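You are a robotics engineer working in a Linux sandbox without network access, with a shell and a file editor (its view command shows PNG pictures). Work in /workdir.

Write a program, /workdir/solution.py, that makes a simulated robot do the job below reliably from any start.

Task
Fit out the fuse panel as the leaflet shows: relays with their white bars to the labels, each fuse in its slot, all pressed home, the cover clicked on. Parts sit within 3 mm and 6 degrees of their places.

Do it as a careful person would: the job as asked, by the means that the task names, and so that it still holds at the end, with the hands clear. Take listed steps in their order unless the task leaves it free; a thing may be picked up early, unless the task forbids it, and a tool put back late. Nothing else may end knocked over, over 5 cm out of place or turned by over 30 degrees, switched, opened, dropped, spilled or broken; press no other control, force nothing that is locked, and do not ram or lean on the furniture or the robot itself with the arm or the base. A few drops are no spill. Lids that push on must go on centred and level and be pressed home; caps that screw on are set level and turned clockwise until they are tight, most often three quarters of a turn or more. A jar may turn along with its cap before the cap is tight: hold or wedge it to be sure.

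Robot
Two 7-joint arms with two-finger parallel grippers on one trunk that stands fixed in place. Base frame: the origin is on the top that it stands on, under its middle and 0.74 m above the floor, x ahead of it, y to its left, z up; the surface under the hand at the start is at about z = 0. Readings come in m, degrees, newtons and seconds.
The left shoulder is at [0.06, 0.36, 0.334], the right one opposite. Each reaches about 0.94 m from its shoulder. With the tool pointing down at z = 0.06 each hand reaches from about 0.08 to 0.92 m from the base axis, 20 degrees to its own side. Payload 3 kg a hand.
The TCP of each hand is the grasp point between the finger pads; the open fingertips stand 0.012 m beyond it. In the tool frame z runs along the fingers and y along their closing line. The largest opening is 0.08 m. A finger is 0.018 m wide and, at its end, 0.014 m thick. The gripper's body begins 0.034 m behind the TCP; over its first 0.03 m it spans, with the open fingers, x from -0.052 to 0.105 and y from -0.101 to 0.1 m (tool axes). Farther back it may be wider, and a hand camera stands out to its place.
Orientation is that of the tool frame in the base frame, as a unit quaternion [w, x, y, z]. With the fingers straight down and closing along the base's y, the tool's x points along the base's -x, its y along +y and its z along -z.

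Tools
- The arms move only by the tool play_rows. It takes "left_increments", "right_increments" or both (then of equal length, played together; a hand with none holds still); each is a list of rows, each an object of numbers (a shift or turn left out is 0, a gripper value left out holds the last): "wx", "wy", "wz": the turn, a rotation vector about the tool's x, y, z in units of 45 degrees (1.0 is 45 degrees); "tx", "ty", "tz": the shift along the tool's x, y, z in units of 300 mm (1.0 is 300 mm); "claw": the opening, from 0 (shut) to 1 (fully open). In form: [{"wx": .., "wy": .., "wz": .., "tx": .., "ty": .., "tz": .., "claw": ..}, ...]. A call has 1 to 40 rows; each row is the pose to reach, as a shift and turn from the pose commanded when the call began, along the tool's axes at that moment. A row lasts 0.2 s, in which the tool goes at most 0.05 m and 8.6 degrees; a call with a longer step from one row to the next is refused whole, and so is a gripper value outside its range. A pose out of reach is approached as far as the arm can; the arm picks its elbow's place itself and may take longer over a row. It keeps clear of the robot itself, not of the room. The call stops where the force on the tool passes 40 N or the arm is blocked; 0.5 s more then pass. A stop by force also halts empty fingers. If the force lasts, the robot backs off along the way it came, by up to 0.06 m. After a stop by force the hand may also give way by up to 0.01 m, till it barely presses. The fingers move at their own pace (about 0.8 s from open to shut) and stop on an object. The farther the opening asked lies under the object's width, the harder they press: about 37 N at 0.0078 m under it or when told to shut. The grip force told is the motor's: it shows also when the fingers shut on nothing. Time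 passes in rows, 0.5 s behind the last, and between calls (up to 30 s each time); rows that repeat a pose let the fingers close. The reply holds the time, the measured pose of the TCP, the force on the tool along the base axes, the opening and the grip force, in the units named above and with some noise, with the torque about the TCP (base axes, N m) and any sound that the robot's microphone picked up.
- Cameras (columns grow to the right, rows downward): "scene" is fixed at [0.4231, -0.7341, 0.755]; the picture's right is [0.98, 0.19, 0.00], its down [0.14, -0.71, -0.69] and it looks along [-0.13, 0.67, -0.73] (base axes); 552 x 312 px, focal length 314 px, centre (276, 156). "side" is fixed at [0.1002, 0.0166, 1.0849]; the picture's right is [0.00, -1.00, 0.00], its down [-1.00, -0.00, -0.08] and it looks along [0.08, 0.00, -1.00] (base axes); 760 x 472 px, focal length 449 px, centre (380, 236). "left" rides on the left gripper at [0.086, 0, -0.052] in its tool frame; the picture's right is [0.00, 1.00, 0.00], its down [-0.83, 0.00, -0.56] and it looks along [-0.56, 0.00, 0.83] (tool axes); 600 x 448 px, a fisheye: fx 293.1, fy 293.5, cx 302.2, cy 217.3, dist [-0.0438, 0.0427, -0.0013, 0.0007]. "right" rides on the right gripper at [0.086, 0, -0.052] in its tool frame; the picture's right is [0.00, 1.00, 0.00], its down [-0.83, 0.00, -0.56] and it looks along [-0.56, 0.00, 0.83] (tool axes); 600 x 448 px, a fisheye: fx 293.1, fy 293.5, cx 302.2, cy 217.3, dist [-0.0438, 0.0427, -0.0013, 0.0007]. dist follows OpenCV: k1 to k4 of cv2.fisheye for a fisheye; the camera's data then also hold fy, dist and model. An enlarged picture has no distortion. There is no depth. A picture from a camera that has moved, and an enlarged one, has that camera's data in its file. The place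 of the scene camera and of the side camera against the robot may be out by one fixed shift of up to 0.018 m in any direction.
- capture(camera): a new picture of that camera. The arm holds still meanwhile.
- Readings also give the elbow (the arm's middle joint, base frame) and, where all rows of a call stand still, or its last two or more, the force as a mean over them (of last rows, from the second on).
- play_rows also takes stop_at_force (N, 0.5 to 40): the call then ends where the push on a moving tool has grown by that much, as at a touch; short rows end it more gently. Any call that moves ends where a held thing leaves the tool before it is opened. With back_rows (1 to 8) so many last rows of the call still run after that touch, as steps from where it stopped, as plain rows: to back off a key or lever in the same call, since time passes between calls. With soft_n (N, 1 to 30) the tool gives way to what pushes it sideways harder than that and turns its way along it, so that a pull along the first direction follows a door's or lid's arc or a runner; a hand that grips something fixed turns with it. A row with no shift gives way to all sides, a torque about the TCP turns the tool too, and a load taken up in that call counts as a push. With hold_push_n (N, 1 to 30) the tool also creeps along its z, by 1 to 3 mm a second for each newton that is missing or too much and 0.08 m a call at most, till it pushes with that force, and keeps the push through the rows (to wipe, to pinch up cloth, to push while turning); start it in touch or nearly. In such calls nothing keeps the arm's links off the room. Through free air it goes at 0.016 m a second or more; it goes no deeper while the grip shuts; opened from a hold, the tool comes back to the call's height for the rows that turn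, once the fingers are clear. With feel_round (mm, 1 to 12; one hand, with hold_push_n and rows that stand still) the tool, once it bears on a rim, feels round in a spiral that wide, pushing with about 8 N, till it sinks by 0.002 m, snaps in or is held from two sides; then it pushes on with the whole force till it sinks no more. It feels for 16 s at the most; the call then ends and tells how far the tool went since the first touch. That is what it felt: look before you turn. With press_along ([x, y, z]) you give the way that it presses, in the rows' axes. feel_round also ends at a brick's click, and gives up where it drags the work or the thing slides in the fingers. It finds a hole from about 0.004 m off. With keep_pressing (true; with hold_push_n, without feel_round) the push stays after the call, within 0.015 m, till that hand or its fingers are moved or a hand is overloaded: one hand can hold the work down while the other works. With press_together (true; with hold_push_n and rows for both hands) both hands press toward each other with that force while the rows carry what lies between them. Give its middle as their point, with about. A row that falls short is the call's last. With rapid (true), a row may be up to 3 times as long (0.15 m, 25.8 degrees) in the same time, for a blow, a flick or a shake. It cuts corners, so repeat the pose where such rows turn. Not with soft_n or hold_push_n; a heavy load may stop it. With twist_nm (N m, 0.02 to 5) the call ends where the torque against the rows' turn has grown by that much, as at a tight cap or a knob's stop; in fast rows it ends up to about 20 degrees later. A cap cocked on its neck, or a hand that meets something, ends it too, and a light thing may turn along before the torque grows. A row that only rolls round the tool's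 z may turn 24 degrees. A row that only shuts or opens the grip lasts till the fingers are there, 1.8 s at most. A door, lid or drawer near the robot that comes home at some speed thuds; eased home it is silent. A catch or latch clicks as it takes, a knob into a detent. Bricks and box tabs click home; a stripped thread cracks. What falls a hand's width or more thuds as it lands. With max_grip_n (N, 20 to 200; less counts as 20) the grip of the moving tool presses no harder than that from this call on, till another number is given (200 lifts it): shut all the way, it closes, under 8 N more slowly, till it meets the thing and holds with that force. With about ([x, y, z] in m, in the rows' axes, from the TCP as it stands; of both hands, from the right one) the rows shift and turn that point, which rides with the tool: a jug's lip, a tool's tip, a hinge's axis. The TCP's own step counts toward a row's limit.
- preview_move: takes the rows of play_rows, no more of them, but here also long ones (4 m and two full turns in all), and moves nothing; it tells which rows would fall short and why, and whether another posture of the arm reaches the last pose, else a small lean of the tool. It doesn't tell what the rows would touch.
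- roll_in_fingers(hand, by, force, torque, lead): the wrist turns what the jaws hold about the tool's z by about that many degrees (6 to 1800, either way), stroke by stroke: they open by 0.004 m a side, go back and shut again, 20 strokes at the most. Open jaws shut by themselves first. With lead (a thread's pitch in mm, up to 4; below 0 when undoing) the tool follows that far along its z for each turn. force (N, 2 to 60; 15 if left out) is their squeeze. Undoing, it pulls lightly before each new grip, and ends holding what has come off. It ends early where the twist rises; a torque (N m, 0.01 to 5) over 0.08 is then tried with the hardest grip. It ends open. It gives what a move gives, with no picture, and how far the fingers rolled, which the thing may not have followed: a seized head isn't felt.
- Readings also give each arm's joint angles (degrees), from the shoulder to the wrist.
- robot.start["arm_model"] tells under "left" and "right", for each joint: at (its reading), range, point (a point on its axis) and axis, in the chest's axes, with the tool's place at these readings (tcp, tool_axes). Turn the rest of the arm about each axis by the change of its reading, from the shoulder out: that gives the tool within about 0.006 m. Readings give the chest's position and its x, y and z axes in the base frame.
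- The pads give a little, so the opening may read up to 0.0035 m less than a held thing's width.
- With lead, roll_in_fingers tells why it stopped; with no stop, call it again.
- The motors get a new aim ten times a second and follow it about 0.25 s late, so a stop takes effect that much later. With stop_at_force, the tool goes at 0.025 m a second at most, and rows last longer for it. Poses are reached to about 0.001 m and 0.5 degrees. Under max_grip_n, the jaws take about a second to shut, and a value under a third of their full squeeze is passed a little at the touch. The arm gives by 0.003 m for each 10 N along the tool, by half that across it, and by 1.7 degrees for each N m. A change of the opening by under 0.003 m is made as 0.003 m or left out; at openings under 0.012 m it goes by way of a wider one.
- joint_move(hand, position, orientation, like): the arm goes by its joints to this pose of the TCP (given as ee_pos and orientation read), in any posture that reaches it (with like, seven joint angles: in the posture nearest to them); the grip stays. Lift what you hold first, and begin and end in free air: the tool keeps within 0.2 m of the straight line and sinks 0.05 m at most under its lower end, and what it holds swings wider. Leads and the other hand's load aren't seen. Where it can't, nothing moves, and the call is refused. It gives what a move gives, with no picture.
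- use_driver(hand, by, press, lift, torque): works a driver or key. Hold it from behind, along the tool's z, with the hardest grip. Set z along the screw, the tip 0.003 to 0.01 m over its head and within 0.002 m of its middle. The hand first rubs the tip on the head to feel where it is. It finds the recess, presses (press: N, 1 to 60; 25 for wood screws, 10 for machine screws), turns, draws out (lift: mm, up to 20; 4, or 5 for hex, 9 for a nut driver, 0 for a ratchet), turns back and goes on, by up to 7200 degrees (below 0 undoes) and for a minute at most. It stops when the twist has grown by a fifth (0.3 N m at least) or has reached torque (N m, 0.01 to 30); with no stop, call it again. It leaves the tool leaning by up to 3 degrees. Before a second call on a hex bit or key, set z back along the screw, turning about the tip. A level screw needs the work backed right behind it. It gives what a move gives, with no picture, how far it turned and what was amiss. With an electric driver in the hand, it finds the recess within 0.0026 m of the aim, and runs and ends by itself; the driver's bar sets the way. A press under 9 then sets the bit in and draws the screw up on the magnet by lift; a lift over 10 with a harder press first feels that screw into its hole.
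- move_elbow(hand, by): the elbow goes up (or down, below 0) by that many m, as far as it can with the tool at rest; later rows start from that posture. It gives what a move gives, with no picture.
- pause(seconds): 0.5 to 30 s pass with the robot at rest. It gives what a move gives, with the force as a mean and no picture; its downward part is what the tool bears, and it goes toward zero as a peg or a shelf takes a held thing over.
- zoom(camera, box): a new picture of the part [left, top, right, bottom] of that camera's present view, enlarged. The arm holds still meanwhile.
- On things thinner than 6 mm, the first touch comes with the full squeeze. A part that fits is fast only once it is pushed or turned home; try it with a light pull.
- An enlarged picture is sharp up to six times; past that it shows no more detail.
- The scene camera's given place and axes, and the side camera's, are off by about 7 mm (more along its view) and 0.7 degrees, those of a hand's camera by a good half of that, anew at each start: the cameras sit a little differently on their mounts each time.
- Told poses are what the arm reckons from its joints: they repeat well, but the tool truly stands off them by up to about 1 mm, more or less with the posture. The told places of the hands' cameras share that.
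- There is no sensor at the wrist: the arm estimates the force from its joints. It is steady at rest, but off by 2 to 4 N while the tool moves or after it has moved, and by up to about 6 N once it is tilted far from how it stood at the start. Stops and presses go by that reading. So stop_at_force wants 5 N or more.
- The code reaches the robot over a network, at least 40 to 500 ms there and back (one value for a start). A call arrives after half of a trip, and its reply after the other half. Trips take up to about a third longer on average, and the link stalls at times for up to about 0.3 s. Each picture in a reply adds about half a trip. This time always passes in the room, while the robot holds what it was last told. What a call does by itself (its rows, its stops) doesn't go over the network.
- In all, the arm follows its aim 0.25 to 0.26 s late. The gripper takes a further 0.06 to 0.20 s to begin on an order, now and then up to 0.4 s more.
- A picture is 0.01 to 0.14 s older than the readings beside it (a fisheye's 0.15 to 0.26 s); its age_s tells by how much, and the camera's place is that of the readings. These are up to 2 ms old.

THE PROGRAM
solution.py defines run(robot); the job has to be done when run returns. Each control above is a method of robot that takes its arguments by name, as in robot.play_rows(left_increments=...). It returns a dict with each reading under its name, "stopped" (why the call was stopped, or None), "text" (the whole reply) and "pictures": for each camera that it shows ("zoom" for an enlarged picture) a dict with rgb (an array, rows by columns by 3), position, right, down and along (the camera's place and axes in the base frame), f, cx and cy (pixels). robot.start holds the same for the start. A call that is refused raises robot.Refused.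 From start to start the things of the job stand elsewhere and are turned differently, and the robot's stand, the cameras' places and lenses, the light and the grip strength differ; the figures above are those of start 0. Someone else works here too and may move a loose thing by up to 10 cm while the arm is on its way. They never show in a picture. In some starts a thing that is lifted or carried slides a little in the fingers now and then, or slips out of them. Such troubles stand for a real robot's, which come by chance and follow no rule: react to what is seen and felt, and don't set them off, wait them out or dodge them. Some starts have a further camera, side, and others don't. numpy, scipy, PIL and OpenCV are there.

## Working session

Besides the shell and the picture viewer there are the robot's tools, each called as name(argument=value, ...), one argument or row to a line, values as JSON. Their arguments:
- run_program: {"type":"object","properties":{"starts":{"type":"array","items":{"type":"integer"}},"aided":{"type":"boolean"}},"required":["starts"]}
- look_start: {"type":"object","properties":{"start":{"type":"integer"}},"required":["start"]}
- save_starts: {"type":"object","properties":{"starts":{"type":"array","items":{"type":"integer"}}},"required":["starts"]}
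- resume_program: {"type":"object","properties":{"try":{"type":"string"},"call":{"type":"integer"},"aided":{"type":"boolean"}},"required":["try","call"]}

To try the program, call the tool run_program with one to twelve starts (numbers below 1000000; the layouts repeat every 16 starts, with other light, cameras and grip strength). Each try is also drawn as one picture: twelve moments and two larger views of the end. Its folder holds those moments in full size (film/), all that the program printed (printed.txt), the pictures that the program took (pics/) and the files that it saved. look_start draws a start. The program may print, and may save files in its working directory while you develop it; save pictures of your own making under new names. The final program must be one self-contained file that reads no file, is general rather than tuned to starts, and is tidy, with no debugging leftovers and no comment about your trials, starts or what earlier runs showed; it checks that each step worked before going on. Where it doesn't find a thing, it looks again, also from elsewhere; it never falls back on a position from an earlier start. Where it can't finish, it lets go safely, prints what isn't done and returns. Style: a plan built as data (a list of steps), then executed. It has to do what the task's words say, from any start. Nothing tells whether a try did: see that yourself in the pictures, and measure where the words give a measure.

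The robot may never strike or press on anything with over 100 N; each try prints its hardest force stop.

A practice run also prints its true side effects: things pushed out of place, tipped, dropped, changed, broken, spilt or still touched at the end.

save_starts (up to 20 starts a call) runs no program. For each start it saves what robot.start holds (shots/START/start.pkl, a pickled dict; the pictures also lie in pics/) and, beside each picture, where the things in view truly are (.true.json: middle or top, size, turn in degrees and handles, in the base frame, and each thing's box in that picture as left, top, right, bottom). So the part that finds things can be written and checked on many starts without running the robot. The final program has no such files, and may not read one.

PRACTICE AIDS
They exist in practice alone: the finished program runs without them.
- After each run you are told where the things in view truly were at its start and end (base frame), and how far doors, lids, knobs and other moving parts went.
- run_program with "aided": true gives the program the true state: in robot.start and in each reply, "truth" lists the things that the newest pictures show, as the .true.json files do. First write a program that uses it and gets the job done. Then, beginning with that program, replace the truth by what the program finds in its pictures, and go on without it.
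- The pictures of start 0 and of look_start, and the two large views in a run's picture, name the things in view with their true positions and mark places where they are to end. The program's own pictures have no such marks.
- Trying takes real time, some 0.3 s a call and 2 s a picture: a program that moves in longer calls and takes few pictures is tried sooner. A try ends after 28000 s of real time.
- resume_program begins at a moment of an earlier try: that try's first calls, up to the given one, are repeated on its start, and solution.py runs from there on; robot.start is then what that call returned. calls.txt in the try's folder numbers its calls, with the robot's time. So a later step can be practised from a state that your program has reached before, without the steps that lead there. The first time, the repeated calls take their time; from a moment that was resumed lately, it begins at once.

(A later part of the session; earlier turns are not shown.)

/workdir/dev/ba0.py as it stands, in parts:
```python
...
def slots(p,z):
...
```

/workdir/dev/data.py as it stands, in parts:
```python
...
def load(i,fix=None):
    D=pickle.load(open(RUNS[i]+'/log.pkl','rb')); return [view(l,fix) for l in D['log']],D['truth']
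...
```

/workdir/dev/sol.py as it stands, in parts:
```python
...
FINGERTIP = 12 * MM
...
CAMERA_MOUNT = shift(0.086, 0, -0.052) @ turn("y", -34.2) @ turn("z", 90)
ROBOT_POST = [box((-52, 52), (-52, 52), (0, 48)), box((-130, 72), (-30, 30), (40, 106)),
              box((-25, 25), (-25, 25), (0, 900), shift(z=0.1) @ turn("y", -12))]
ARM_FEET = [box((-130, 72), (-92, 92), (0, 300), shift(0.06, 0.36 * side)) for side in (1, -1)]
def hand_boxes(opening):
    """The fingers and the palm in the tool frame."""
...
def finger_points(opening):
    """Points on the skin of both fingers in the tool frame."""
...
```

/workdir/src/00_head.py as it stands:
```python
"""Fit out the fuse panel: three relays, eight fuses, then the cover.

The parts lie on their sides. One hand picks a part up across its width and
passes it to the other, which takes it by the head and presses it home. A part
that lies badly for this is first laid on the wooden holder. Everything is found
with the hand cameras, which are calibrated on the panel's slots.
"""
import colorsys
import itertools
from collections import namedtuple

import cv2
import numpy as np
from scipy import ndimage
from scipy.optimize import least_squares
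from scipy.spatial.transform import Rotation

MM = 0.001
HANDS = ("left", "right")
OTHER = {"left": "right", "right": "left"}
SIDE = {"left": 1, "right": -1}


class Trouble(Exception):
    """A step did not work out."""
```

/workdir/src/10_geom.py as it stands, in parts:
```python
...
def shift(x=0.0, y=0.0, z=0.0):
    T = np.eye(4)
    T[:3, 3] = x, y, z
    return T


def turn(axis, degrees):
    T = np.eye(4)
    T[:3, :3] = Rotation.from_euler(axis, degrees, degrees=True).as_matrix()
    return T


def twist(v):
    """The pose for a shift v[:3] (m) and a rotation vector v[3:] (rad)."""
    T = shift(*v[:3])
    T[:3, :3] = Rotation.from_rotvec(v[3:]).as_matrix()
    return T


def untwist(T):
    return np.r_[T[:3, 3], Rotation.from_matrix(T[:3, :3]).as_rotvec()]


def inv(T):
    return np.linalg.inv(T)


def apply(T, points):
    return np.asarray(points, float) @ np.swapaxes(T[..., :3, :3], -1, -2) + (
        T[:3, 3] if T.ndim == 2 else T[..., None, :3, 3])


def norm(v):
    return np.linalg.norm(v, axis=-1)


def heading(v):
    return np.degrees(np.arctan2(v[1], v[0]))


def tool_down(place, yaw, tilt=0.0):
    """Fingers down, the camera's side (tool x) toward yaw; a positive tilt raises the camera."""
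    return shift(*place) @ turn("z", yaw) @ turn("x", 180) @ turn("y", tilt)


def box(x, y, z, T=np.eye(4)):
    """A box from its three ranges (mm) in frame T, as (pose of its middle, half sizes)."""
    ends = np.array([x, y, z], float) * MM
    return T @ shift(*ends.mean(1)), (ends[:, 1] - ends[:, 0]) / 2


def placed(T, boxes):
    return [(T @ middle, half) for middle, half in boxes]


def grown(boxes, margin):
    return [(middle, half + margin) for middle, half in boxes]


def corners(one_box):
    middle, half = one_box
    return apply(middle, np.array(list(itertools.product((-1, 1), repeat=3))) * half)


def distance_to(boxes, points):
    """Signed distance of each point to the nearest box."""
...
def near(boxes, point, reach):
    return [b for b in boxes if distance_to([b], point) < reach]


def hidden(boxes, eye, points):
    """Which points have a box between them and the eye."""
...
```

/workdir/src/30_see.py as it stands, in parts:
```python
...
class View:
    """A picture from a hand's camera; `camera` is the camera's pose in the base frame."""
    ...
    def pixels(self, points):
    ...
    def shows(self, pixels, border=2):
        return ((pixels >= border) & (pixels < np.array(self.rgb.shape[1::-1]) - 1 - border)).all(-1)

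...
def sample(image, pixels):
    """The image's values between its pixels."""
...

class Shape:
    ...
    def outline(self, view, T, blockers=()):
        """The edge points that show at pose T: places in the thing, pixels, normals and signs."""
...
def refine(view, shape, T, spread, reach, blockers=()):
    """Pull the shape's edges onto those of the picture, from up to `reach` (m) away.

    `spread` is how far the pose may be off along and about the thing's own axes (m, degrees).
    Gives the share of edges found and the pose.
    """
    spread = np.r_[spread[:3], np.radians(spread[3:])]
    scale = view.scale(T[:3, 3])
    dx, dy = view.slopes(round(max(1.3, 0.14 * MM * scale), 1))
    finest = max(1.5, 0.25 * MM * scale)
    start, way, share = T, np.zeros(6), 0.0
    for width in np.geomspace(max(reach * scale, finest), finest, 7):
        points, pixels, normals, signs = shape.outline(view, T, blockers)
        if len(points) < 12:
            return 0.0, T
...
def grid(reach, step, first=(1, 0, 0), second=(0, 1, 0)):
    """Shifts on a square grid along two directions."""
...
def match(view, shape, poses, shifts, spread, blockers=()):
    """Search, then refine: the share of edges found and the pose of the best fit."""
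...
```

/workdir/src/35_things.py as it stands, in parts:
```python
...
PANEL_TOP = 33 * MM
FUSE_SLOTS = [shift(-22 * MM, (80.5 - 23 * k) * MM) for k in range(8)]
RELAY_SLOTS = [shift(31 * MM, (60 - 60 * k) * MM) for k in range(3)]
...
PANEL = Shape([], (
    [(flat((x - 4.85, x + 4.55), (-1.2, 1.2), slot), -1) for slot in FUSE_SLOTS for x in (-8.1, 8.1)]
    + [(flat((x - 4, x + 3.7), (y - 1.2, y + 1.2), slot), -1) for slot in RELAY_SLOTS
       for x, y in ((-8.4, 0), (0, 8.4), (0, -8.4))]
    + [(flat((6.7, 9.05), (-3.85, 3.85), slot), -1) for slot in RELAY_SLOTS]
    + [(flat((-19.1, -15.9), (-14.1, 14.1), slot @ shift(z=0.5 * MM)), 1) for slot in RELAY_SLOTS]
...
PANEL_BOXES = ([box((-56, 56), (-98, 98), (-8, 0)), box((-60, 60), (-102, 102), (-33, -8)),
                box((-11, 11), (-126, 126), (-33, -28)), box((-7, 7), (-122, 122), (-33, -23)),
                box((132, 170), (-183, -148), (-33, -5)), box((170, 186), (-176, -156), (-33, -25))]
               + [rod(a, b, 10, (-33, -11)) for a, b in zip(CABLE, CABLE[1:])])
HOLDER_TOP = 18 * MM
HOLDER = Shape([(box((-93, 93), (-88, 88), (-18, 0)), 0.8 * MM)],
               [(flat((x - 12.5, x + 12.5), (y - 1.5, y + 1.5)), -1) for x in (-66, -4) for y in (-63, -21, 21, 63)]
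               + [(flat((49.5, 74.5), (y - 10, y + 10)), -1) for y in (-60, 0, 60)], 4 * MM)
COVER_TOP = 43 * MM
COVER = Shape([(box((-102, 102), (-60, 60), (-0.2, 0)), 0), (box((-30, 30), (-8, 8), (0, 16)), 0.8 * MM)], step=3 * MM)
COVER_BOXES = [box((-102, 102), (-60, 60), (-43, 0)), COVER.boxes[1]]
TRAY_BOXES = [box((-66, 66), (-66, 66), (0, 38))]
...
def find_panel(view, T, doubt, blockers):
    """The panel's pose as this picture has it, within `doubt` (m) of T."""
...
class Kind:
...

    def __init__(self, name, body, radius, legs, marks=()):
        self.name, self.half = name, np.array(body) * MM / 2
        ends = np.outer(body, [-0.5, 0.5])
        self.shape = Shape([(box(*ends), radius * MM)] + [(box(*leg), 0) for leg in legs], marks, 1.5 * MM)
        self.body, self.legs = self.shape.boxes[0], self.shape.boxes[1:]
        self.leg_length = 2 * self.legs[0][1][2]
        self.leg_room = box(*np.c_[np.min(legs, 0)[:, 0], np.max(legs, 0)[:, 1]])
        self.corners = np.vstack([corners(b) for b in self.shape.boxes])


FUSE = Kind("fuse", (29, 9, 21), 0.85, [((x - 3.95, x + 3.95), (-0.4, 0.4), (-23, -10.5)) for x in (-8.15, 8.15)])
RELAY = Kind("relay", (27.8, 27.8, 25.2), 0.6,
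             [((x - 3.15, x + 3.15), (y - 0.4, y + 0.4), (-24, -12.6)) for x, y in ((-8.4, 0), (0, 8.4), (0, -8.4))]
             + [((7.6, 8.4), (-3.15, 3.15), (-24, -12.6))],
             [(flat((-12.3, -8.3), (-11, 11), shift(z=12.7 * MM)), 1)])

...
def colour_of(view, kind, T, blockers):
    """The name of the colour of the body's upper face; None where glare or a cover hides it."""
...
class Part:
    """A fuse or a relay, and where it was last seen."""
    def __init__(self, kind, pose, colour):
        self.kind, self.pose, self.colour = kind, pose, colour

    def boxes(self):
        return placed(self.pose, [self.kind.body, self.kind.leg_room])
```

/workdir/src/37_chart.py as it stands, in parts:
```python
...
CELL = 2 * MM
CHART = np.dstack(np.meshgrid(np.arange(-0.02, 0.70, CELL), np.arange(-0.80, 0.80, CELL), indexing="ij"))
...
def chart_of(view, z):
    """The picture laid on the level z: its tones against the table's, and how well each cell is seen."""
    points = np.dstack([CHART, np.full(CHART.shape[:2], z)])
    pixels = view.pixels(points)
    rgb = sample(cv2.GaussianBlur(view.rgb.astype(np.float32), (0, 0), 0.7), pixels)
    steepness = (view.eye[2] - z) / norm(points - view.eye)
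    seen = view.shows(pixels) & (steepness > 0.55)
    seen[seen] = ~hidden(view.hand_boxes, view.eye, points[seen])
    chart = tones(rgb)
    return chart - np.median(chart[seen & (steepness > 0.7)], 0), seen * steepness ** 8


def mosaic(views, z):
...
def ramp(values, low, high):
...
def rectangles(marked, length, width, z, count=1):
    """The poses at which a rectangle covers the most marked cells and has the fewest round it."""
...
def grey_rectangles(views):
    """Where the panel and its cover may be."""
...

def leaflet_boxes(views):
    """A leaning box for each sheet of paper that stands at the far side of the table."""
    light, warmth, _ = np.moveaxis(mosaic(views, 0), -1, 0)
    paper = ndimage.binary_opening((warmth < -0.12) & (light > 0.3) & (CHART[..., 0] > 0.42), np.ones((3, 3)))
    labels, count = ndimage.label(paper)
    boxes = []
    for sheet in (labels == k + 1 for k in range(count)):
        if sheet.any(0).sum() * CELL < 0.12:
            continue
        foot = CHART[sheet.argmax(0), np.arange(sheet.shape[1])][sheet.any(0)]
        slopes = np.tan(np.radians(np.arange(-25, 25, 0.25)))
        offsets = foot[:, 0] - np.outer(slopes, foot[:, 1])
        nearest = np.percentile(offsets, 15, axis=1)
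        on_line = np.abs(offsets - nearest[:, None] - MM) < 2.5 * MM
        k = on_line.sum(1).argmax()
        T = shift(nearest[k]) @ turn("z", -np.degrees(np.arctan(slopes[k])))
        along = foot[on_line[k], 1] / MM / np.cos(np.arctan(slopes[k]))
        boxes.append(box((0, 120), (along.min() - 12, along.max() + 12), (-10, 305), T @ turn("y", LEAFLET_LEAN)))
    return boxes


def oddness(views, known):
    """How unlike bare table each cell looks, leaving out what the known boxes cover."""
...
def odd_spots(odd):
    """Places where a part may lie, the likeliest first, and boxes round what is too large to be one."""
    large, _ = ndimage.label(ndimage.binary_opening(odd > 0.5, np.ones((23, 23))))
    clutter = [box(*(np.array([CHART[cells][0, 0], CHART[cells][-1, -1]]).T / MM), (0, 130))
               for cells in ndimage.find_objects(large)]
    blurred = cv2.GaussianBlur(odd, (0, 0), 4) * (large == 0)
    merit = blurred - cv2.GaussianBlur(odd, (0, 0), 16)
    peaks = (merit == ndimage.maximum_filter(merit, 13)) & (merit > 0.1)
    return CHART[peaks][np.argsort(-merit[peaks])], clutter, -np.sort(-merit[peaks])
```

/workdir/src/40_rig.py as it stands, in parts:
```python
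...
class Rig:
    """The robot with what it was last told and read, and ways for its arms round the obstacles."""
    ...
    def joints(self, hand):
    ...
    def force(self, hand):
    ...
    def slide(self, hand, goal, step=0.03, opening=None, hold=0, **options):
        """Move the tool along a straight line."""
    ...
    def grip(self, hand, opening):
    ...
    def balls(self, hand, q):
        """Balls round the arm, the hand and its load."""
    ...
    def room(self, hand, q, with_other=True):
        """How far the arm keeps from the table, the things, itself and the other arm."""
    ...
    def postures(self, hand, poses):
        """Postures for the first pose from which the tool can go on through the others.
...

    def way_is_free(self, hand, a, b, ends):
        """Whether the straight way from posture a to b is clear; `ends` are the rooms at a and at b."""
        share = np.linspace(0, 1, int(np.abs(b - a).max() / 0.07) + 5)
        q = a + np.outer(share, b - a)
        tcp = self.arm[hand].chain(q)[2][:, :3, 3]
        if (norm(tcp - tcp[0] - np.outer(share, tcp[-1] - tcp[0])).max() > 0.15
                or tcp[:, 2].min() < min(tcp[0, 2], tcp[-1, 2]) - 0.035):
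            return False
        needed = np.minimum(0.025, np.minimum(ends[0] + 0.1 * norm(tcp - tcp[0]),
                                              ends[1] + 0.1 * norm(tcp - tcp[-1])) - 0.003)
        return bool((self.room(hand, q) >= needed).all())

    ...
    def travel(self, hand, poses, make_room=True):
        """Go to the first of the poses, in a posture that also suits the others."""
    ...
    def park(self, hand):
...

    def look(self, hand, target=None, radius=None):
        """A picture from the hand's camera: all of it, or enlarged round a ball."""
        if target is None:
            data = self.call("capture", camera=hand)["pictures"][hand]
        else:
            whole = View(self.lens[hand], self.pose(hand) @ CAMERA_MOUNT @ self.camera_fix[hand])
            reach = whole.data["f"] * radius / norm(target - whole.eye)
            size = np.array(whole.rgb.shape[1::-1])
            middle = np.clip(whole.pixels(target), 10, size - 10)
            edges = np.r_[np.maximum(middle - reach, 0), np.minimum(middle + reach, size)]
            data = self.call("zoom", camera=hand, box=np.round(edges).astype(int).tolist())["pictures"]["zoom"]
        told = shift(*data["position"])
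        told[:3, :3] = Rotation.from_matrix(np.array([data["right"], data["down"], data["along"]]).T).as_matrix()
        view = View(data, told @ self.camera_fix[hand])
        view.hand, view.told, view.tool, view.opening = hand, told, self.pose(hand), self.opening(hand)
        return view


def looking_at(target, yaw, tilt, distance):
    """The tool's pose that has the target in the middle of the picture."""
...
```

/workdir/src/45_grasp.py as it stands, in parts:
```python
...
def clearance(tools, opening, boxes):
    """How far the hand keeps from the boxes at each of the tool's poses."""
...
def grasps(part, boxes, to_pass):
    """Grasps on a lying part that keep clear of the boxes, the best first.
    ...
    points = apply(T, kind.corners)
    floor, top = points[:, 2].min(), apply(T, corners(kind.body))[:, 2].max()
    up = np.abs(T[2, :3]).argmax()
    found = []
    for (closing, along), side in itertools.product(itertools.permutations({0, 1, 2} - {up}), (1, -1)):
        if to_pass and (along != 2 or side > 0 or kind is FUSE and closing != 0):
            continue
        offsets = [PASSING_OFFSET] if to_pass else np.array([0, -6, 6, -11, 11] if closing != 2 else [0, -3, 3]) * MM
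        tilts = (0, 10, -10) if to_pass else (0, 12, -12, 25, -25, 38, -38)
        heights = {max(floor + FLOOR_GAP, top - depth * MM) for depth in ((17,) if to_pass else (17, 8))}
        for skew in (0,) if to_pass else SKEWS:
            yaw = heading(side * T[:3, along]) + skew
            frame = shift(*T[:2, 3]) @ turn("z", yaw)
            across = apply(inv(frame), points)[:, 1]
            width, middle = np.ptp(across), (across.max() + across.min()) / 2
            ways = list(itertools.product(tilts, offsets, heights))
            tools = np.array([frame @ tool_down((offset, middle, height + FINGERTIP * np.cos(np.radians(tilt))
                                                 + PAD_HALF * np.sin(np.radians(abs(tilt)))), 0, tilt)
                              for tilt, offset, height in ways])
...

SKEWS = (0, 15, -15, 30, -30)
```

```bash
cd /workdir && python3 - <<'E'
import re
s=open('/workdir/src/45_grasp.py').read()
s=s.replace("tilts = (0, 10, -10) if","tilts = (0, -10) if").replace("\n\nSKEWS = (0, 15, -15, 30, -30)\n","\n\n").replace("(0,) if to_pass else SKEWS","(0,) if to_pass else (0, 15, -15, 30, -30)")
s+='''def head_grasp(held, depth=13 * MM):
    """The receiver's tool in the frame of a part that the other hand holds at pose `held`."""
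    down = held[2, :2]
    yaw = 90 * round(heading(down) / 90)
    return tool_down((0, 0, depth), yaw)


'''
open('/workdir/src/45_grasp.py','w').write(s)

s=open('/workdir/src/37_chart.py').read()
s=s.replace(", clutter, -np.sort(-merit[peaks])",", clutter").replace("merit > 0.1)","merit > 0.2)")
s=s.replace('''def leaflet_boxes(''','''def wooden_rectangles(views):
    light, warmth, _ = np.moveaxis(mosaic(views, HOLDER_TOP), -1, 0)
    return rectangles(ramp(light + 2 * warmth, 0.2, 0.42) * (warmth > -0.1), 0.186, 0.176, HOLDER_TOP)


def tray_boxes(views):
    trays = rectangles(ramp(mosaic(views, 0.02)[..., 2], 0.1, 0.2), 0.125, 0.125, 0)
    return [b for tray in trays for b in placed(tray, TRAY_BOXES)]


def leaflet_boxes(''')
open('/workdir/src/37_chart.py','w').write(s)

s=open('/workdir/src/35_things.py').read()
s=s.replace('''    def __init__(self, name, body, radius, legs, marks=()):
        self.name, self.half = name, np.array(body) * MM / 2
''','''    def __init__(self, name, body, radius, legs, marks, turns, rests):
        self.name, self.half = name, np.array(body) * MM / 2
        self.turns = [turn("z", degrees) for degrees in turns]
        self.rests = [turn("x", about_x) @ turn("z", about_z) for about_x, about_z in rests]
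''')
s=s.replace("for x in (-8.15, 8.15)])","for x in (-8.15, 8.15)],\n            [], turns=(0, 180), rests=[(-90, 0), (-90, 90), (180, 0)])")
s=s.replace("shift(z=12.7 * MM)), 1)])","shift(z=12.7 * MM)), 1)],\n             turns=(0,), rests=[(-90, 0), (-90, 90), (-90, 180), (-90, 270), (180, 0), (0, 0)])")
s=s.replace('''        self.corners = np.vstack([corners(b) for b in self.shape.boxes])
''','''        self.corners = np.vstack([corners(b) for b in self.shape.boxes])

    def resting(self, place, level, R):
        """The pose, turned by R, in which it touches the level at that place."""
        return shift(*place[:2], level - apply(R, self.corners)[:, 2].min()) @ R
''')
open('/workdir/src/35_things.py','w').write(s)

s=open('/workdir/src/10_geom.py').read()
s=s.replace('''def tool_down(''','''def raised(T, height):
    return shift(z=height) @ T


def rotation_of(T):
    return shift(*-T[:3, 3]) @ T


def tool_down(''')
open('/workdir/src/10_geom.py','w').write(s)

s=open('/workdir/src/40_rig.py').read()
s=s.replace('''        view.hand, view.told, view.tool, view.opening = hand, told, self.pose(hand), self.opening(hand)
        return view
''','''        view.hand, view.told, view.tool, view.hand_boxes = hand, told, self.pose(hand), self.hand_boxes()
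        return view
''')
s=s.replace('''    def look(self''','''    def hand_boxes(self):
        return [b for h in HANDS for b in placed(self.pose(h), hand_boxes(self.opening(h)))]

    def camera(self, hand):
        return View(self.lens[hand], self.pose(hand) @ CAMERA_MOUNT @ self.camera_fix[hand])

    def look(self''')
s=s.replace("whole = View(self.lens[hand], self.pose(hand) @ CAMERA_MOUNT @ self.camera_fix[hand])","whole = self.camera(hand)")
s=s.replace('''    def way_is_free(''','''    def effort(self, hand, poses):
        """The cost of the best posture for these poses; infinite where the hand can't get to the first."""
        options = self.postures(hand, poses)
        if not options or self.room(hand, options[0][1][:1], with_other=False)[0] < 0.008:
            return np.inf
        return options[0][0]

    def way_is_free(''')
open('/workdir/src/40_rig.py','w').write(s)
s=open('/workdir/src/37_chart.py').read()
s=s.replace("~hidden(view.hand_boxes, view.eye","~hidden(grown(view.hand_boxes, 3 * MM), view.eye")
open('/workdir/src/37_chart.py','w').write(s)
E
cat > src/50_scene.py <<'E'
# ---------------------------------------------------------------- finding the things

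FAR_SIDE = [box((0, 900), (-900, 900), (0, 130)), box((570, 900), (-900, 900), (0, 280))]
OVERVIEWS = [[(0.36, y) for y in (0.40, 0.13, -0.40, -0.13)],
             [(0.25, 0.27), (0.42, 0.0), (0.42, 0.45), (0.25, -0.27), (0.42, -0.5)],
             [(0.42, 0.27), (0.22, 0.1), (0.42, -0.27), (0.22, -0.1)]]
OUTLOOKS = [(180, 34), (180, 12), (90, 15), (-90, 15), (0, 20), (135, 25), (-135, 25), (45, 20), (-45, 20)]


class Scene:
    """What is known of the things on the table, and the looking that keeps it up to date."""

    def __init__(self, robot):
        self.rig = Rig(robot, self.boxes)
        self.panel = self.holder = self.cover = None
        self.panel_by = {}
        self.surroundings, self.clutter = FAR_SIDE, []
        self.loose, self.seated = [], []
        self.overviews_taken = 0

    def boxes(self, without=None):
        boxes = ROBOT_POST + ARM_FEET + self.surroundings + self.clutter
        for T, own in ((self.panel, PANEL_BOXES), (self.holder, HOLDER.boxes), (self.cover, COVER_BOXES)):
            boxes = boxes + (placed(T, own) if T is not None and own is not without else [])
        return boxes + [b for part in self.loose + self.seated if part is not without for b in part.boxes()]

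    def blockers(self, view, without=None):
        return grown(view.hand_boxes, 1.5 * MM) + grown(self.boxes(without), -0.5 * MM)

    def overviews(self):
        """Whole pictures from above, each time from other places."""
        views = []
        for x, y in OVERVIEWS[self.overviews_taken % len(OVERVIEWS)]:
            hand = "left" if y >= 0 else "right"
            self.rig.park(OTHER[hand])
            try:
                self.rig.travel(hand, [looking_at(np.array([x, y, 0]), 180, 34, 0.43)])
            except Trouble as trouble:
                print("No overview from here:", trouble)
                continue
            views.append(self.rig.look(hand))
        self.overviews_taken += 1
        if not views:
            raise Trouble("no overview could be taken")
        return views

    def sees(self, hand, target, radius):
        """Whether the hand's camera has a steep and open view of the place."""
        camera = self.rig.camera(hand)
        way = camera.eye - target
        if not 0.15 < norm(way) < 0.55 or way[2] < 0.82 * norm(way):
            return False
        around = target + grid(0.7 * radius, 0.7 * radius)
        other = self.rig.balls(OTHER[hand], self.rig.joints(OTHER[hand])[None])[0][0]
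        blockers = self.rig.hand_boxes() + [(shift(*ball[:3]), np.full(3, ball[3])) for ball in other[4:13]]
        return camera.shows(camera.pixels(around), 12).all() and not hidden(blockers, camera.eye, around).any()

    def close_ups(self, target, radius, distance=0.36):
        """Enlarged pictures of a place, one after another, from ever other sides."""
        hands = sorted(HANDS, key=lambda hand: -SIDE[hand] * target[1])
        for hand in hands:
            if self.sees(hand, target, radius):
                yield self.rig.look(hand, target, radius)
                break
        for yaw, tilt in OUTLOOKS:
            pose = looking_at(target, yaw, tilt, distance)
            for hand in hands:
                if norm(self.rig.camera(hand).eye - (pose @ CAMERA_MOUNT)[:3, 3]) < 0.08:
                    break
                if self.rig.effort(hand, [pose]) < 1.3:
                    try:
                        self.rig.travel(hand, [pose])
                    except Trouble:
                        continue
                    yield self.rig.look(hand, target, radius)
                    break

    def find_the_panel(self, views):
        guesses = [raised(T, PANEL_TOP) @ turn("z", yaw) for T in grey_rectangles(views) for yaw in (0, 180)]
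        light = mosaic(views, PANEL_TOP)[..., 0]

        def label_contrast(T):
            lines = apply(T, [[(x, y, 0) for y in np.linspace(-0.08, 0.08, 30)] for x in (-0.046, -0.02)])
            values = sample(light, (lines[..., 1::-1] - CHART[0, 0, ::-1]) / CELL)
            return np.median(values[0] - values[1])

        for T in sorted(guesses, key=label_contrast, reverse=True)[:2]:
            for view in itertools.islice(self.close_ups(T[:3, 3], 0.13), 2):
                share, pose = find_panel(view, T, 18 * MM, view.hand_boxes)
                if share > 0.8:
                    return pose
        raise Trouble("the panel was not found")

    def calibrate(self, panel):
        """Look at the panel from all round with each hand, and work out how the cameras sit."""
        seen = []
        for hand in HANDS:
            self.rig.park(OTHER[hand])
            for yaws in ((180, 150, -150), (90, 120), (0, 45), (-90, -120)):
                poses = (looking_at(panel[:3, 3], yaw * SIDE[hand], tilt, 0.25) for yaw in yaws for tilt in (5, 30))
                pose = next((pose for pose in poses if self.rig.effort(hand, [pose]) < 1.3), None)
                if pose is None:
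                    continue
                try:
                    self.rig.travel(hand, [pose])
                except Trouble:
                    continue
                view = self.rig.look(hand, panel[:3, 3], 0.115)
                share, found = find_panel(view, panel, 20 * MM, view.hand_boxes)
                if share > 0.8:
                    seen.append((hand, view.told, inv(view.camera) @ found))
            if sum(h == hand for h, _, _ in seen) < 2:
                raise Trouble(f"the {hand} camera has too few views of the panel")

        def unpack(v):
            level = shift(v[0], v[1], PANEL_TOP) @ turn("z", np.degrees(v[2]))
            return level, dict(zip(HANDS, v[3:15].reshape(2, 6))), dict(zip(HANDS, v[15:].reshape(2, 3)))

        def misses(v):
            level, fixes, offsets = unpack(v)
            views = [untwist(inv(shift(*offsets[h]) @ level) @ told @ twist(fixes[h]) @ found) for h, told, found in seen]
            return np.r_[np.ravel(views / np.repeat([0.5 * MM, 0.003], 3)),
                         v[3:15] / np.tile(np.repeat([5 * MM, 0.008], 3), 2), v[15:] / (0.7 * MM)]

        guess = np.r_[panel[:2, 3], np.radians(heading(panel[:3, 0])), np.zeros(18)]
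        self.panel, fixes, offsets = unpack(least_squares(misses, guess, loss="soft_l1", x_scale=MM).x)
        for hand in HANDS:
            self.rig.camera_fix[hand] = twist(fixes[hand])
            self.panel_by[hand] = shift(*offsets[hand]) @ self.panel

    def find_flat(self, shape, guesses, yaws, needed):
        """The level pose of the holder or the cover, near one of the guesses."""
        for T in guesses:
            for view in itertools.islice(self.close_ups(T[:3, 3], 0.14), 3):
                poses = [T @ turn("z", yaw + more) for yaw in yaws for more in np.arange(-6, 6.1, 1.5)]
                share, pose = match(view, shape, poses, grid(16 * MM, 2 * MM),
                                    [5 * MM, 5 * MM, MM, 0.2, 0.2, 3], view.hand_boxes)
                if share > needed:
                    return shift(*pose[:2, 3], T[2, 3]) @ turn("z", heading(pose[:3, 0]))
        return None

    def find_the_cover(self, views):
        guesses = [raised(T, COVER_TOP) for T in grey_rectangles(views) if norm(T[:2, 3] - self.panel[:2, 3]) > 0.06]
        self.cover = self.find_flat(COVER, guesses, (0,), 0.5)
        if self.cover is None:
            raise Trouble("the cover was not found")

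    def survey(self):
        """Find the panel, calibrate the cameras on it, and find the other large things."""
        views = self.overviews()
        if self.panel is None:
            self.calibrate(self.find_the_panel(views))
            for view in views:
                view.camera = view.told @ self.rig.camera_fix[view.hand]
        self.holder = self.find_flat(HOLDER, wooden_rectangles(views), (0, 90, 180, 270), 0.6)
        if self.holder is None:
            raise Trouble("the holder was not found")
        self.find_the_cover(views)
        self.surroundings = leaflet_boxes(views) + tray_boxes(views)
        return views

    def level_at(self, place):
        """The height of what a part would lie on at this place."""
        tops = [(self.holder, HOLDER.boxes[0]), (self.panel, PANEL_BOXES[0]), (self.cover, COVER_BOXES[0])]
        return max([T[2, 3] for T, top in tops if T is not None
                    and distance_to(placed(T, [top]), np.r_[place[:2], T[2, 3]]) < MM], default=0.0)

    def identify(self, view, place, kinds, reach):
        """The part that lies within reach of this place, if one is seen."""
        level, fits = self.level_at(place), []
        blockers = near(self.blockers(view), np.r_[place[:2], level], 0.06) + view.hand_boxes
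        for rests in (slice(0, 1), slice(1, None)):
            for kind in kinds:
                poses = [kind.resting(place, level, turn("z", yaw) @ rest)
                         for rest in kind.rests[rests] for yaw in range(0, 360, 6)]
                fits.append((*match(view, kind.shape, poses, grid(reach, MM), None, blockers), kind))
            share, pose, kind = max(fits, key=lambda fit: fit[0])
            if share > 0.68:
                break
        DEBUG("identify", view, [(round(f[0], 2), f[2].name) for f in fits], kind, pose, blockers)
        return Part(kind, pose, colour_of(view, kind, pose, blockers)) if share > 0.55 else None

    def examine(self, place, kinds):
        """Look closely at a place, from other sides too while the colour isn't clear; list what lies there."""
        for k, view in enumerate(itertools.islice(self.close_ups(np.r_[place[:2], 0.01], 0.048), 4)):
            part = self.identify(view, place, kinds, 17 * MM)
            if part is None and (k or not hidden(self.boxes(), view.eye, np.r_[place[:2], 0.008] + grid(0.02, 0.02)).any()):
                return
            if part is not None and part.colour is not None:
                if all(norm(part.pose[:3, 3] - other.pose[:3, 3]) > 12 * MM for other in self.loose + self.seated):
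                    self.loose.append(part)
                return

    def missing(self, wanted):
        have = Counter((part.kind, part.colour) for part in self.loose + self.seated)
        return list(Counter(wanted) - have)

    def find_parts(self, views, wanted):
        """Examine the odd spots of the overviews until all wanted parts are listed."""
        self.clutter = []
        places, self.clutter = odd_spots(oddness(views, self.boxes()))
        count = len(wanted) - len(self.loose) - len(self.seated)
        likely = sorted(places[:count], key=lambda place: place[1])
        for place in [*likely, *places[count:count + 12]]:
            kinds = [kind for kind in (FUSE, RELAY) if any(kind is k for k, _ in self.missing(wanted))]
            if kinds and all(distance_to(part.boxes(), np.r_[place, part.pose[2, 3]]) > 8 * MM for part in self.loose):
                self.examine(place, kinds)


E
python3 - <<'E'
s=open('/workdir/src/30_see.py').read()
s=s.replace('''    `spread` is how far the pose may be off along and about the thing's own axes (m, degrees).
    Gives the share of edges found and the pose.
    """
''','''    `spread` is how far the pose may be off along and about the thing's own axes (m, degrees);
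    None stands for a thing that rests on a level. Gives the share of edges found and the pose.
    """
    if spread is None:
        upright = np.abs(T[2, :3]) > 0.7
        spread = np.r_[np.where(upright, 0.7 * MM, 3 * MM), np.where(upright, 6, 1)]
''')
open('/workdir/src/30_see.py','w').write(s)
s=open('/workdir/src/00_head.py').read()
s=s.replace("import namedtuple","import Counter, namedtuple")
open('/workdir/src/00_head.py','w').write(s)
E
cat > src/60_job.py <<'E'
# ---------------------------------------------------------------- doing the job

RELAY_COLOURS = ("grey", "grey", "brown")
FUSE_COLOURS = ("blue", "green", "yellow", "red", "orange", "yellow", "blue", "green")
FITTINGS = ([(RELAY, colour, slot) for colour, slot in zip(RELAY_COLOURS, RELAY_SLOTS)]
            + [(FUSE, colour, slot) for colour, slot in zip(FUSE_COLOURS, FUSE_SLOTS)])
WANTED = [(kind, colour) for kind, colour, _ in FITTINGS]
HOLDER_SPOTS = [(x * MM, y * MM, 0) for y in (0, 56, -56) for x in (12, -55)]
HOVER = 0.095
TOUCH = 7
GIVE = 0.3 * MM
Hold = namedtuple("Hold", "hand part pose by_head")


class Job:
    """The steps of the job. Each may be called again after it has raised Trouble."""

    def __init__(self, robot):
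        self.scene = Scene(robot)
        self.rig = self.scene.rig
        self.hold = None
        self.meeting = None

    # ---- looking round

    def draw_back(self):
        for hand in HANDS:
            x, _, z = self.rig.aim[hand][:3, 3]
            self.rig.slide(hand, raised(self.rig.aim[hand], max(0.36 - z, 0)), 0.045)
            self.rig.slide(hand, shift(min(0.42 - x, 0)) @ self.rig.aim[hand], 0.045)

    def survey(self):
        self.scene.find_parts(self.scene.survey(), WANTED)

    def find_all_parts(self):
        if self.scene.missing(WANTED):
            self.scene.find_parts(self.scene.overviews(), WANTED)
        for kind, colour in self.scene.missing(WANTED):
            raise Trouble(f"a {colour} {kind.name} was not found")

    # ---- holding

    def take_hold(self, hold):
        self.hold = hold
        for hand in HANDS:
            self.rig.load[hand] = np.zeros((0, 4))
        if hold is not None:
            self.rig.load[hold.hand] = np.array([[*apply(hold.pose, [0, 0, -5 * MM]), 0.025]])

    def check_hold(self):
        hand, part = self.hold.hand, self.hold.part
        if self.rig.opening(hand) < 1.6 * part.kind.half.min():
            self.take_hold(None)
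            raise Trouble(f"the {part.colour} {part.kind.name} has left the {hand} hand")

    def carry(self, poses, **options):
        self.rig.travel(self.hold.hand, poses, **options)
        self.check_hold()

    def in_hand(self):
        """Measure how the part sits between the fingers."""
        hand, part, pose, _ = self.hold
        tool = self.rig.pose(hand)
        view = self.rig.look(hand, apply(tool @ pose, [0, 0, -6 * MM]), 0.03)
        hinge = np.abs(pose[1, :3]) > 0.7
        spread = np.r_[np.where(hinge, MM, 3 * MM), np.where(hinge, 6, 1)]
        for reach, angle in ((3 * MM, 6), (9 * MM, 42)):
            poses = [tool @ shift(*pose[:3, 3]) @ turn("y", pitch) @ rotation_of(pose)
                     for pitch in np.arange(-angle, angle + 1, 3)]
            share, found = match(view, part.kind.shape, poses, grid(reach, 0.5 * MM, tool[:3, 0], tool[:3, 2]),
                                 spread, grown(view.hand_boxes, 0.5 * MM))
            DEBUG("in_hand", view, (round(share, 2), untwist(inv(pose) @ inv(tool) @ found)), part.kind, found,
                  grown(view.hand_boxes, 0.5 * MM))
            if share > 0.5:
                self.take_hold(self.hold._replace(pose=inv(tool) @ found))
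                return self.hold.pose
        raise Trouble(f"the {part.kind.name} can't be made out in the {hand} hand")

    # ---- picking up and laying down

    def seats(self, kind, slot, held):
        """The tool's poses that have a part, held at `held`, home in its slot."""
        return [self.scene.panel @ slot @ shift(z=kind.half[2]) @ way @ inv(held) for way in kind.turns]

    def best_seat(self, hand, kind, slot, held):
        """The cost and index of the easiest of those poses; the camera should look over empty slots."""
        costs = []
        for tool in self.seats(kind, slot, held):
            behind = apply(tool, [23 * MM, 0, 13 * MM])
            taken = any(norm(part.pose[:3, 3] - behind) < 10 * MM for part in self.scene.seated)
            costs.append(self.rig.effort(hand, [raised(tool, 0.075), tool]) + 0.4 * taken)
        return min(costs), int(np.argmin(costs))

    def way_to_pass(self, part, slot):
        """The cost, hand and grasp for taking a part straight to the other hand."""
        ways = []
        for grasp in grasps(part, self.scene.boxes(part), True)[:1]:
            held = inv(head_grasp(inv(grasp.tool) @ part.pose))
            for hand in HANDS:
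                cost = grasp.cost + self.rig.effort(hand, [raised(grasp.tool, HOVER), grasp.tool])
                if grasp.cost < 1.2 and cost < 3:
                    ways.append((cost + self.best_seat(OTHER[hand], part.kind, slot, held)[0], hand, grasp))
        return min((way for way in ways if way[0] < 3.5), key=lambda way: way[0], default=None)

    def way_to_lift(self, part):
        """The cost, hand and grasp for taking a part up anyhow."""
        ways, tried = [], []
        for grasp in grasps(part, self.scene.boxes(part), False):
            if len(tried) > 14 or any(grasp.cost > way[0] for way in ways):
                break
            if not any(np.allclose(grasp.tool[:3, :3], other, atol=0.01) for other in tried):
                tried.append(grasp.tool[:3, :3])
                ways += [(grasp.cost + self.rig.effort(hand, [raised(grasp.tool, HOVER), grasp.tool]), hand, grasp)
                         for hand in HANDS]
        return min((way for way in ways if way[0] < 8), key=lambda way: way[0], default=None)

    def pick(self, part, hand, grasp):
        rig, scene = self.rig, self.scene
        rig.travel(hand, [raised(grasp.tool, HOVER), grasp.tool])
        rig.grip(hand, grasp.opening)
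        view = rig.look(hand, apply(part.pose, [0, 0, -5 * MM]), 0.036)
        blockers = scene.blockers(view, part)
        share, pose = match(view, part.kind.shape, [part.pose @ inv(rotation_of(part.pose)) @ turn("z", yaw)
                                                    @ rotation_of(part.pose) for yaw in range(-9, 10, 3)],
                            grid(6 * MM, 0.6 * MM), None, blockers)
        DEBUG("hover", view, (round(share, 2), untwist(inv(part.pose) @ pose)), part.kind, pose, blockers)
        if share < 0.45 or colour_of(view, part.kind, pose, blockers) not in (None, part.colour):
            scene.loose.remove(part)
            scene.examine(part.pose[:2, 3], [part.kind])
            raise Trouble(f"the {part.colour} {part.kind.name} isn't where it was")
        yaw = heading((pose @ inv(part.pose))[:3, 0])
        moved = shift(*pose[:2, 3]) @ turn("z", yaw) @ shift(*-part.pose[:2, 3])
        part.pose, tool = moved @ part.pose, moved @ grasp.tool
        rig.slide(hand, raised(tool, 0.062), 0.02)
        rig.slide(hand, tool, 0.005, hold=1, stop_at_force=TOUCH)
        if rig.pose(hand)[2, 3] > tool[2, 3] + 2.5 * MM:
            rig.slide(hand, raised(tool, HOVER))
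            part.doubt += MM
            raise Trouble(f"the fingers met something beside the {part.colour} {part.kind.name}")
        scene.loose.remove(part)
        rig.grip(hand, 0)
        held = inv(rig.pose(hand)) @ part.pose
        self.take_hold(Hold(hand, part, shift(y=-(inv(tool) @ part.pose)[1, 3] * 0) @ held, False))
        DEBUG("picked", None, (hand, rig.opening(hand), grasp.width))
        rig.slide(hand, raised(tool, HOVER), 0.015)
        self.check_hold()

    def lay_down(self):
        """Lay what is held on the holder, on its side."""
        rig, scene = self.rig, self.scene
        hand, part, held, _ = self.hold
        kind = part.kind

        def flatness(tilt):
            up = np.abs((tool_down((0, 0, 0), 0, tilt) @ held)[2, :3])
            return up[1] if kind is FUSE else up[:2].max()

        lean = tool_down((0, 0, 0), 0, max(range(-45, 46), key=flatness))
        legs = heading(-(lean @ held)[:3, 2])
        for spot, yaw in itertools.product(apply(scene.holder, HOLDER_SPOTS), (90 * SIDE[hand], -90 * SIDE[hand], 180)):
            if any(norm(other.pose[:2, 3] - spot[:2]) < 0.052 for other in scene.loose):
                continue
            pose = kind.resting(spot, HOLDER_TOP + 0.3 * MM, turn("z", yaw - legs) @ lean @ rotation_of(held))
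            tool = pose @ inv(held)
            tool = raised(tool, max(0, HOLDER_TOP + MM - apply(tool, finger_points(0.03))[:, 2].min()))
            opening = rig.opening(hand) + 10 * MM
            others = [b for b in scene.boxes(HOLDER.boxes)]
            if clearance(tool[None], opening, others)[0] > 3 * MM and rig.effort(hand, [raised(tool, HOVER), tool]) < 2:
                break
        else:
            raise Trouble("there is no room on the holder")
        self.carry([raised(tool, HOVER), tool])
        rig.slide(hand, raised(tool, 0.018), 0.02)
        self.check_hold()
        rig.slide(hand, tool, 0.003, hold=1, stop_at_force=TOUCH)
        rig.grip(hand, opening)
        self.take_hold(None)
        rig.slide(hand, raised(tool, HOVER), 0.02)
        part = scene.identify(rig.look(hand, spot, 0.045), spot, [kind], 14 * MM)
        if part is None:
            raise Trouble(f"the {kind.name} isn't seen on the holder")
        scene.loose.append(Part(kind, part.pose, part.colour or self.colour_held))

    def move_to_holder(self, part):
        way = self.way_to_lift(part)
        if way is None:
            raise Trouble(f"the {part.colour} {part.kind.name} can't be taken")
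        DEBUG("restage", None, (part.colour, part.kind.name, way[1], round(way[0], 2), round(way[2].cost, 2)))
        self.pick(part, *way[1:])
        self.colour_held = part.colour
        self.lay_down()

    def clear_the_panels_edge(self):
        """Move the parts that the filled panel would be in the way of."""
        full = [b for kind, _, slot in FITTINGS for b in placed(self.scene.panel @ slot @ shift(z=kind.half[2]), [kind.body])]
        for part in list(self.scene.loose):
            boxes = self.scene.boxes(part)
            if near(full, part.pose[:3, 3], 0.12) and not any(g.cost < 1.2 for g in grasps(part, boxes + full, True)):
                now, later = (min([g.cost for g in grasps(part, b, False)], default=9) for b in (boxes, boxes + full))
                if later > max(now + 0.3, 1.2):
                    self.move_to_holder(part)

    # ---- passing from hand to hand

    def meeting_place(self):
        """Where the hands meet: over the holder if they can, else near it."""
        if self.meeting is None:
            x, y = self.scene.holder[:2, 3]
            places = [np.array([px, py, 0.15]) for px in (x + 0.02, x + 0.07) for py in (y, y - 0.06, y + 0.06, y / 2, 0)]
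            self.meeting = min(places, key=lambda place: 2 * norm(place[:2] - [x, y]) + sum(
                self.rig.effort(hand, [pose @ shift(z=-0.08), pose])
                for hand in HANDS for pose in [tool_down(place, 90 * SIDE[hand], -45)]))
        return self.meeting

    def pass_over(self):
        """The other hand takes the part by its head."""
        rig = self.rig
        giver, part, held, _ = self.hold
        taker, kind = OTHER[giver], part.kind
        wanted = tool_down(self.meeting_place(), 90 * SIDE[taker], -45)
        offer = wanted @ inv(head_grasp(held)) @ inv(held)
        self.carry([offer @ shift(z=-0.09), offer])
        rig.slide(giver, offer)
        self.check_hold()
        held = self.in_hand()
        fingers = apply(inv(held), finger_points(rig.opening(giver)))
        across = np.abs(fingers @ head_grasp(held)[:3, 0])
        depth = max(fingers[across < 13 * MM, 2].max() + 2.3 * MM, -2 * MM) + FINGERTIP
        if depth - FINGERTIP > kind.half[2] - 6 * MM:
            self.colour_held = part.colour
            self.lay_down()
            raise Trouble(f"too little of the {kind.name} stood out of the fingers")
        grasp = head_grasp(held, depth)
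        pose = rig.pose(giver) @ held
        rig.grip(taker, 2 * kind.half[0] + 13 * MM)
        rig.travel(taker, [pose @ grasp @ shift(z=-0.07), pose @ grasp], make_room=False)
        rig.slide(taker, pose @ grasp @ shift(z=-0.03), 0.02, hold=1)
        view = rig.look(taker, apply(pose, [0, 0, -3 * MM]), 0.032)
        rolls = [turn("z", yaw) for yaw in ((0,) if kind is FUSE else (0, 90, 180, 270))]
        right, down, along = view.camera[:3, :3].T
        fits = [(*match(view, kind.shape, [shift(*along * d * MM) @ pose @ roll for d in (-2, 0, 2)],
                        grid(5 * MM, 0.5 * MM, right, down), [2 * MM] * 3 + [1.5] * 3,
                        grown(view.hand_boxes, MM)), roll) for roll in rolls]
        share, found, roll = max(fits, key=lambda fit: fit[0])
        DEBUG("taker", view, ([round(f[0], 2) for f in fits], untwist(inv(pose @ roll) @ found), depth), kind, found,
              grown(view.hand_boxes, MM))
        self.check_hold()
        if share < 0.45:
            rig.slide(taker, pose @ grasp @ shift(z=-0.07))
            raise Trouble(f"the {taker} hand can't make out the {kind.name}")
        grasp = inv(roll) @ grasp
        rig.slide(taker, found @ grasp, 0.005, hold=1, stop_at_force=TOUCH)
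        if norm(rig.pose(taker)[:3, 3] - (found @ grasp)[:3, 3]) > 2.5 * MM:
            rig.slide(taker, found @ grasp @ shift(z=-0.07))
            raise Trouble(f"the {taker} hand was stopped short of the {kind.name}")
        width = rig.grip(taker, 0)
        DEBUG("took", None, (width, rig.force(taker), rig.force(giver)))
        if abs(width - 2 * kind.half[0]) > 3 * MM:
            rig.grip(taker, 2 * kind.half[0] + 13 * MM)
            rig.slide(taker, found @ grasp @ shift(z=-0.07))
            raise Trouble(f"the {taker} hand missed the {kind.name}")
        rig.grip(giver, width + 13 * MM)
        self.take_hold(Hold(taker, part, inv(grasp), True))
        rig.slide(giver, rig.aim[giver] @ shift(z=-0.1), 0.02)
        self.check_hold()

    # ---- pressing home

    def settle(self, hand, goal):
        """Go to a pose, and make up for what the arm falls short of it."""
        self.rig.slide(hand, goal, 0.006, hold=2)
        off = goal[:3, 3] - self.rig.pose(hand)[:3, 3]
        DEBUG("settle", None, off)
        if norm(off[:2]) > 0.25 * MM:
            self.rig.slide(hand, shift(*off) @ goal, hold=2)
        return self.rig.aim[hand] @ inv(goal)

    def push(self, hand, home, force):
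        """Push down as hard as `force` once the tool is at `home`, then ease off; tells whether it clicked."""
        reply = self.rig.slide(hand, raised(home, -force * GIVE), 0.0025, hold=3)
        DEBUG("push", None, (self.rig.force(hand), self.rig.pose(hand)[2, 3] - home[2, 3], reply["text"][-200:]))
        self.rig.slide(hand, raised(home, self.rig.pose(hand)[2, 3] - home[2, 3]), 0.004)
        return any(sound in reply["text"] for sound in ("snap", "click"))

    def insert(self, slot):
        """Put the part that is held by its head into its slot, and let go."""
        rig, scene = self.rig, self.scene
        hand, part, held, _ = self.hold
        kind = part.kind
        cost, way = self.best_seat(hand, kind, slot, held)
        tool = self.seats(kind, slot, held)[way]
        self.carry([raised(tool, 0.075), tool])
        tips = [0, 0, -kind.half[2] - kind.leg_length]
        for nudge in np.array([(0, 0, 0), (0, 0, 0), (0, 1, 0), (0, -1, 0), (1, 0, 0), (-1, 0, 0)]) * 0.8 * MM:
            rig.slide(hand, raised(tool, kind.leg_length + 0.024), 0.015, hold=1)
            self.check_hold()
            held = self.in_hand()
            view = rig.look(hand, (scene.panel @ slot)[:3, 3], 0.062)
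            blockers = grown(view.hand_boxes + placed(view.tool @ held, kind.shape.boxes)
                             + [b for other in scene.seated + scene.loose for b in other.boxes()[:1]], 1.5 * MM)
            share, panel = find_panel(view, scene.panel_by[hand], 3.5 * MM, blockers)
            DEBUG("panel", view, (round(share, 2), untwist(inv(scene.panel_by[hand] @ slot) @ panel @ slot)), PANEL, panel, blockers)
            if share < 0.6:
                raise Trouble("the slot can't be made out")
            tool = self.seats(kind, slot, held)[way]
            tool = shift(*(apply(panel @ slot, nudge - [0, 0, kind.leg_length]) - apply(tool @ held, tips))) @ tool
            tool = self.settle(hand, raised(tool, kind.leg_length + 3 * MM)) @ tool
            self.check_hold()
            rig.slide(hand, raised(tool, kind.leg_length - 5 * MM), 0.002, hold=1, stop_at_force=TOUCH)
            depth = tool[2, 3] + kind.leg_length - rig.pose(hand)[2, 3]
            DEBUG("entry", None, (depth, rig.force(hand), rig.read["stopped"]))
            if depth > 3 * MM:
                break
        else:
            rig.slide(hand, raised(tool, 0.075))
            raise Trouble(f"the {part.colour} {kind.name} doesn't enter its slot")
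        clicked = self.push(hand, tool, 31)
        rig.grip(hand, rig.opening(hand) + 8 * MM)
        self.take_hold(None)
        part.pose = scene.panel @ slot @ shift(z=kind.half[2])
        scene.seated.append(part)
        rig.slide(hand, raised(tool, 0.04), 0.01)
        DEBUG("seated", None, clicked)
        rig.slide(hand, raised(tool, 0.075))

    def fit(self, kind, colour, slot):
        while self.hold is None:
            self.find_all_parts()
            parts = [part for part in self.scene.loose if part.kind is kind and part.colour == colour]
            ways = [(*way, part) for part in parts for way in [self.way_to_pass(part, slot)] if way]
            if ways:
                cost, hand, grasp, part = min(ways, key=lambda way: way[0])
                DEBUG("direct", None, (colour, kind.name, hand, round(cost, 2), round(grasp.cost, 2)))
                self.pick(part, hand, grasp)
            else:
                self.move_to_holder(parts[0])
        if not self.hold.by_head:
            self.pass_over()
        self.insert(slot)

    def close(self):
        pass

    def clear_hands(self):
        for hand in HANDS:
            self.rig.park(hand)


Step = namedtuple("Step", "name action arguments")
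PLAN = ([Step("draw the hands back", Job.draw_back, ()), Step("find the large things", Job.survey, ()),
         Step("find the parts", Job.find_all_parts, ()), Step("clear the panel's edge", Job.clear_the_panels_edge, ())]
        + [Step(f"fit the {colour} {kind.name}", Job.fit, (kind, colour, slot)) for kind, colour, slot in FITTINGS]
        + [Step("put the cover on", Job.close, ()), Step("clear the hands", Job.clear_hands, ())])
ATTEMPTS = 3


def run(robot):
    job = Job(robot)
    for k, step in enumerate(PLAN):
        DEBUG("step", None, step.name, job)
        for _ in range(ATTEMPTS):
            try:
                step.action(job, *step.arguments)
                break
            except Trouble as trouble:
                print(f"{step.name}: {trouble}")
        else:
            print("Not done:", "; ".join(left.name for left in PLAN[k:]))
            return
    print("The panel is fitted out and closed.")
E
cat > dev/dbg.py <<'E'


import pickle as _pickle, time as _time, traceback as _tb
_LOG=[]; _JOB=[None]; _T0=_time.time(); _RAW=[]
def _fmt(x):
    if isinstance(x,np.ndarray):
        if x.shape==(6,): return '['+' '.join('%.2f'%v for v in x*np.repeat([1000,57.3],3))+']'
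        if x.ndim==1: return '['+' '.join('%.2f'%v for v in (x*1000 if np.abs(x).max()<0.03 else x))+']'
    if isinstance(x,(tuple,list)): return '('+', '.join(_fmt(v) for v in x)+')'
    if isinstance(x,(float,np.floating)): return '%.4g'%x
    return str(x)
def DEBUG(tag,view,info,thing=None,pose=None,blockers=()):
    if tag=='step': _JOB[0]=thing
    t=_JOB[0].rig.read.get('t',0) if _JOB[0] else 0
    print('%6.1f'%t,'#%d'%len(_LOG) if view is not None else '',tag,_fmt(info),flush=True)
    if view is not None:
        shape=getattr(thing,'shape',thing); im=view.rgb.copy()
        if shape is not None:
            for p in shape.outline(view,pose,blockers)[1]: cv2.circle(im,(int(round(p[0]*16)),int(round(p[1]*16))),20,(0,255,0),-1,cv2.LINE_AA,4)
        cv2.imwrite('d%03d_%s.jpg'%(len(_LOG),tag),im[...,::-1])
        data={k:v for k,v in view.data.items() if k!='rgb'}
        _LOG.append(dict(tag=tag,data=data,png=cv2.imencode('.png',view.rgb)[1],camera=view.camera,tool=view.tool,hand=view.hand,hand_boxes=view.hand_boxes,kind=getattr(thing,'name',None),pose=pose,blockers=list(blockers),info=_fmt(info)))
_run=run
def run(robot):
    try: _run(robot)
    except Exception: _tb.print_exc(file=__import__('sys').stdout)
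    finally:
        _pickle.dump(_LOG,open('log.pkl','wb')); print('real',round(_time.time()-_T0))
E
python3 - <<'E'
s=open('/workdir/src/35_things.py').read()
s=s.replace("        self.kind, self.pose, self.colour = kind, pose, colour\n","        self.kind, self.pose, self.colour = kind, pose, colour\n        self.doubt = 0.0\n")
open('/workdir/src/35_things.py','w').write(s)
E
python3 dev/build.py dev/dbg.py && python3 -c "import sys; sys.path.insert(0,'.'); import solution" && echo ok
```

```text
ok
```

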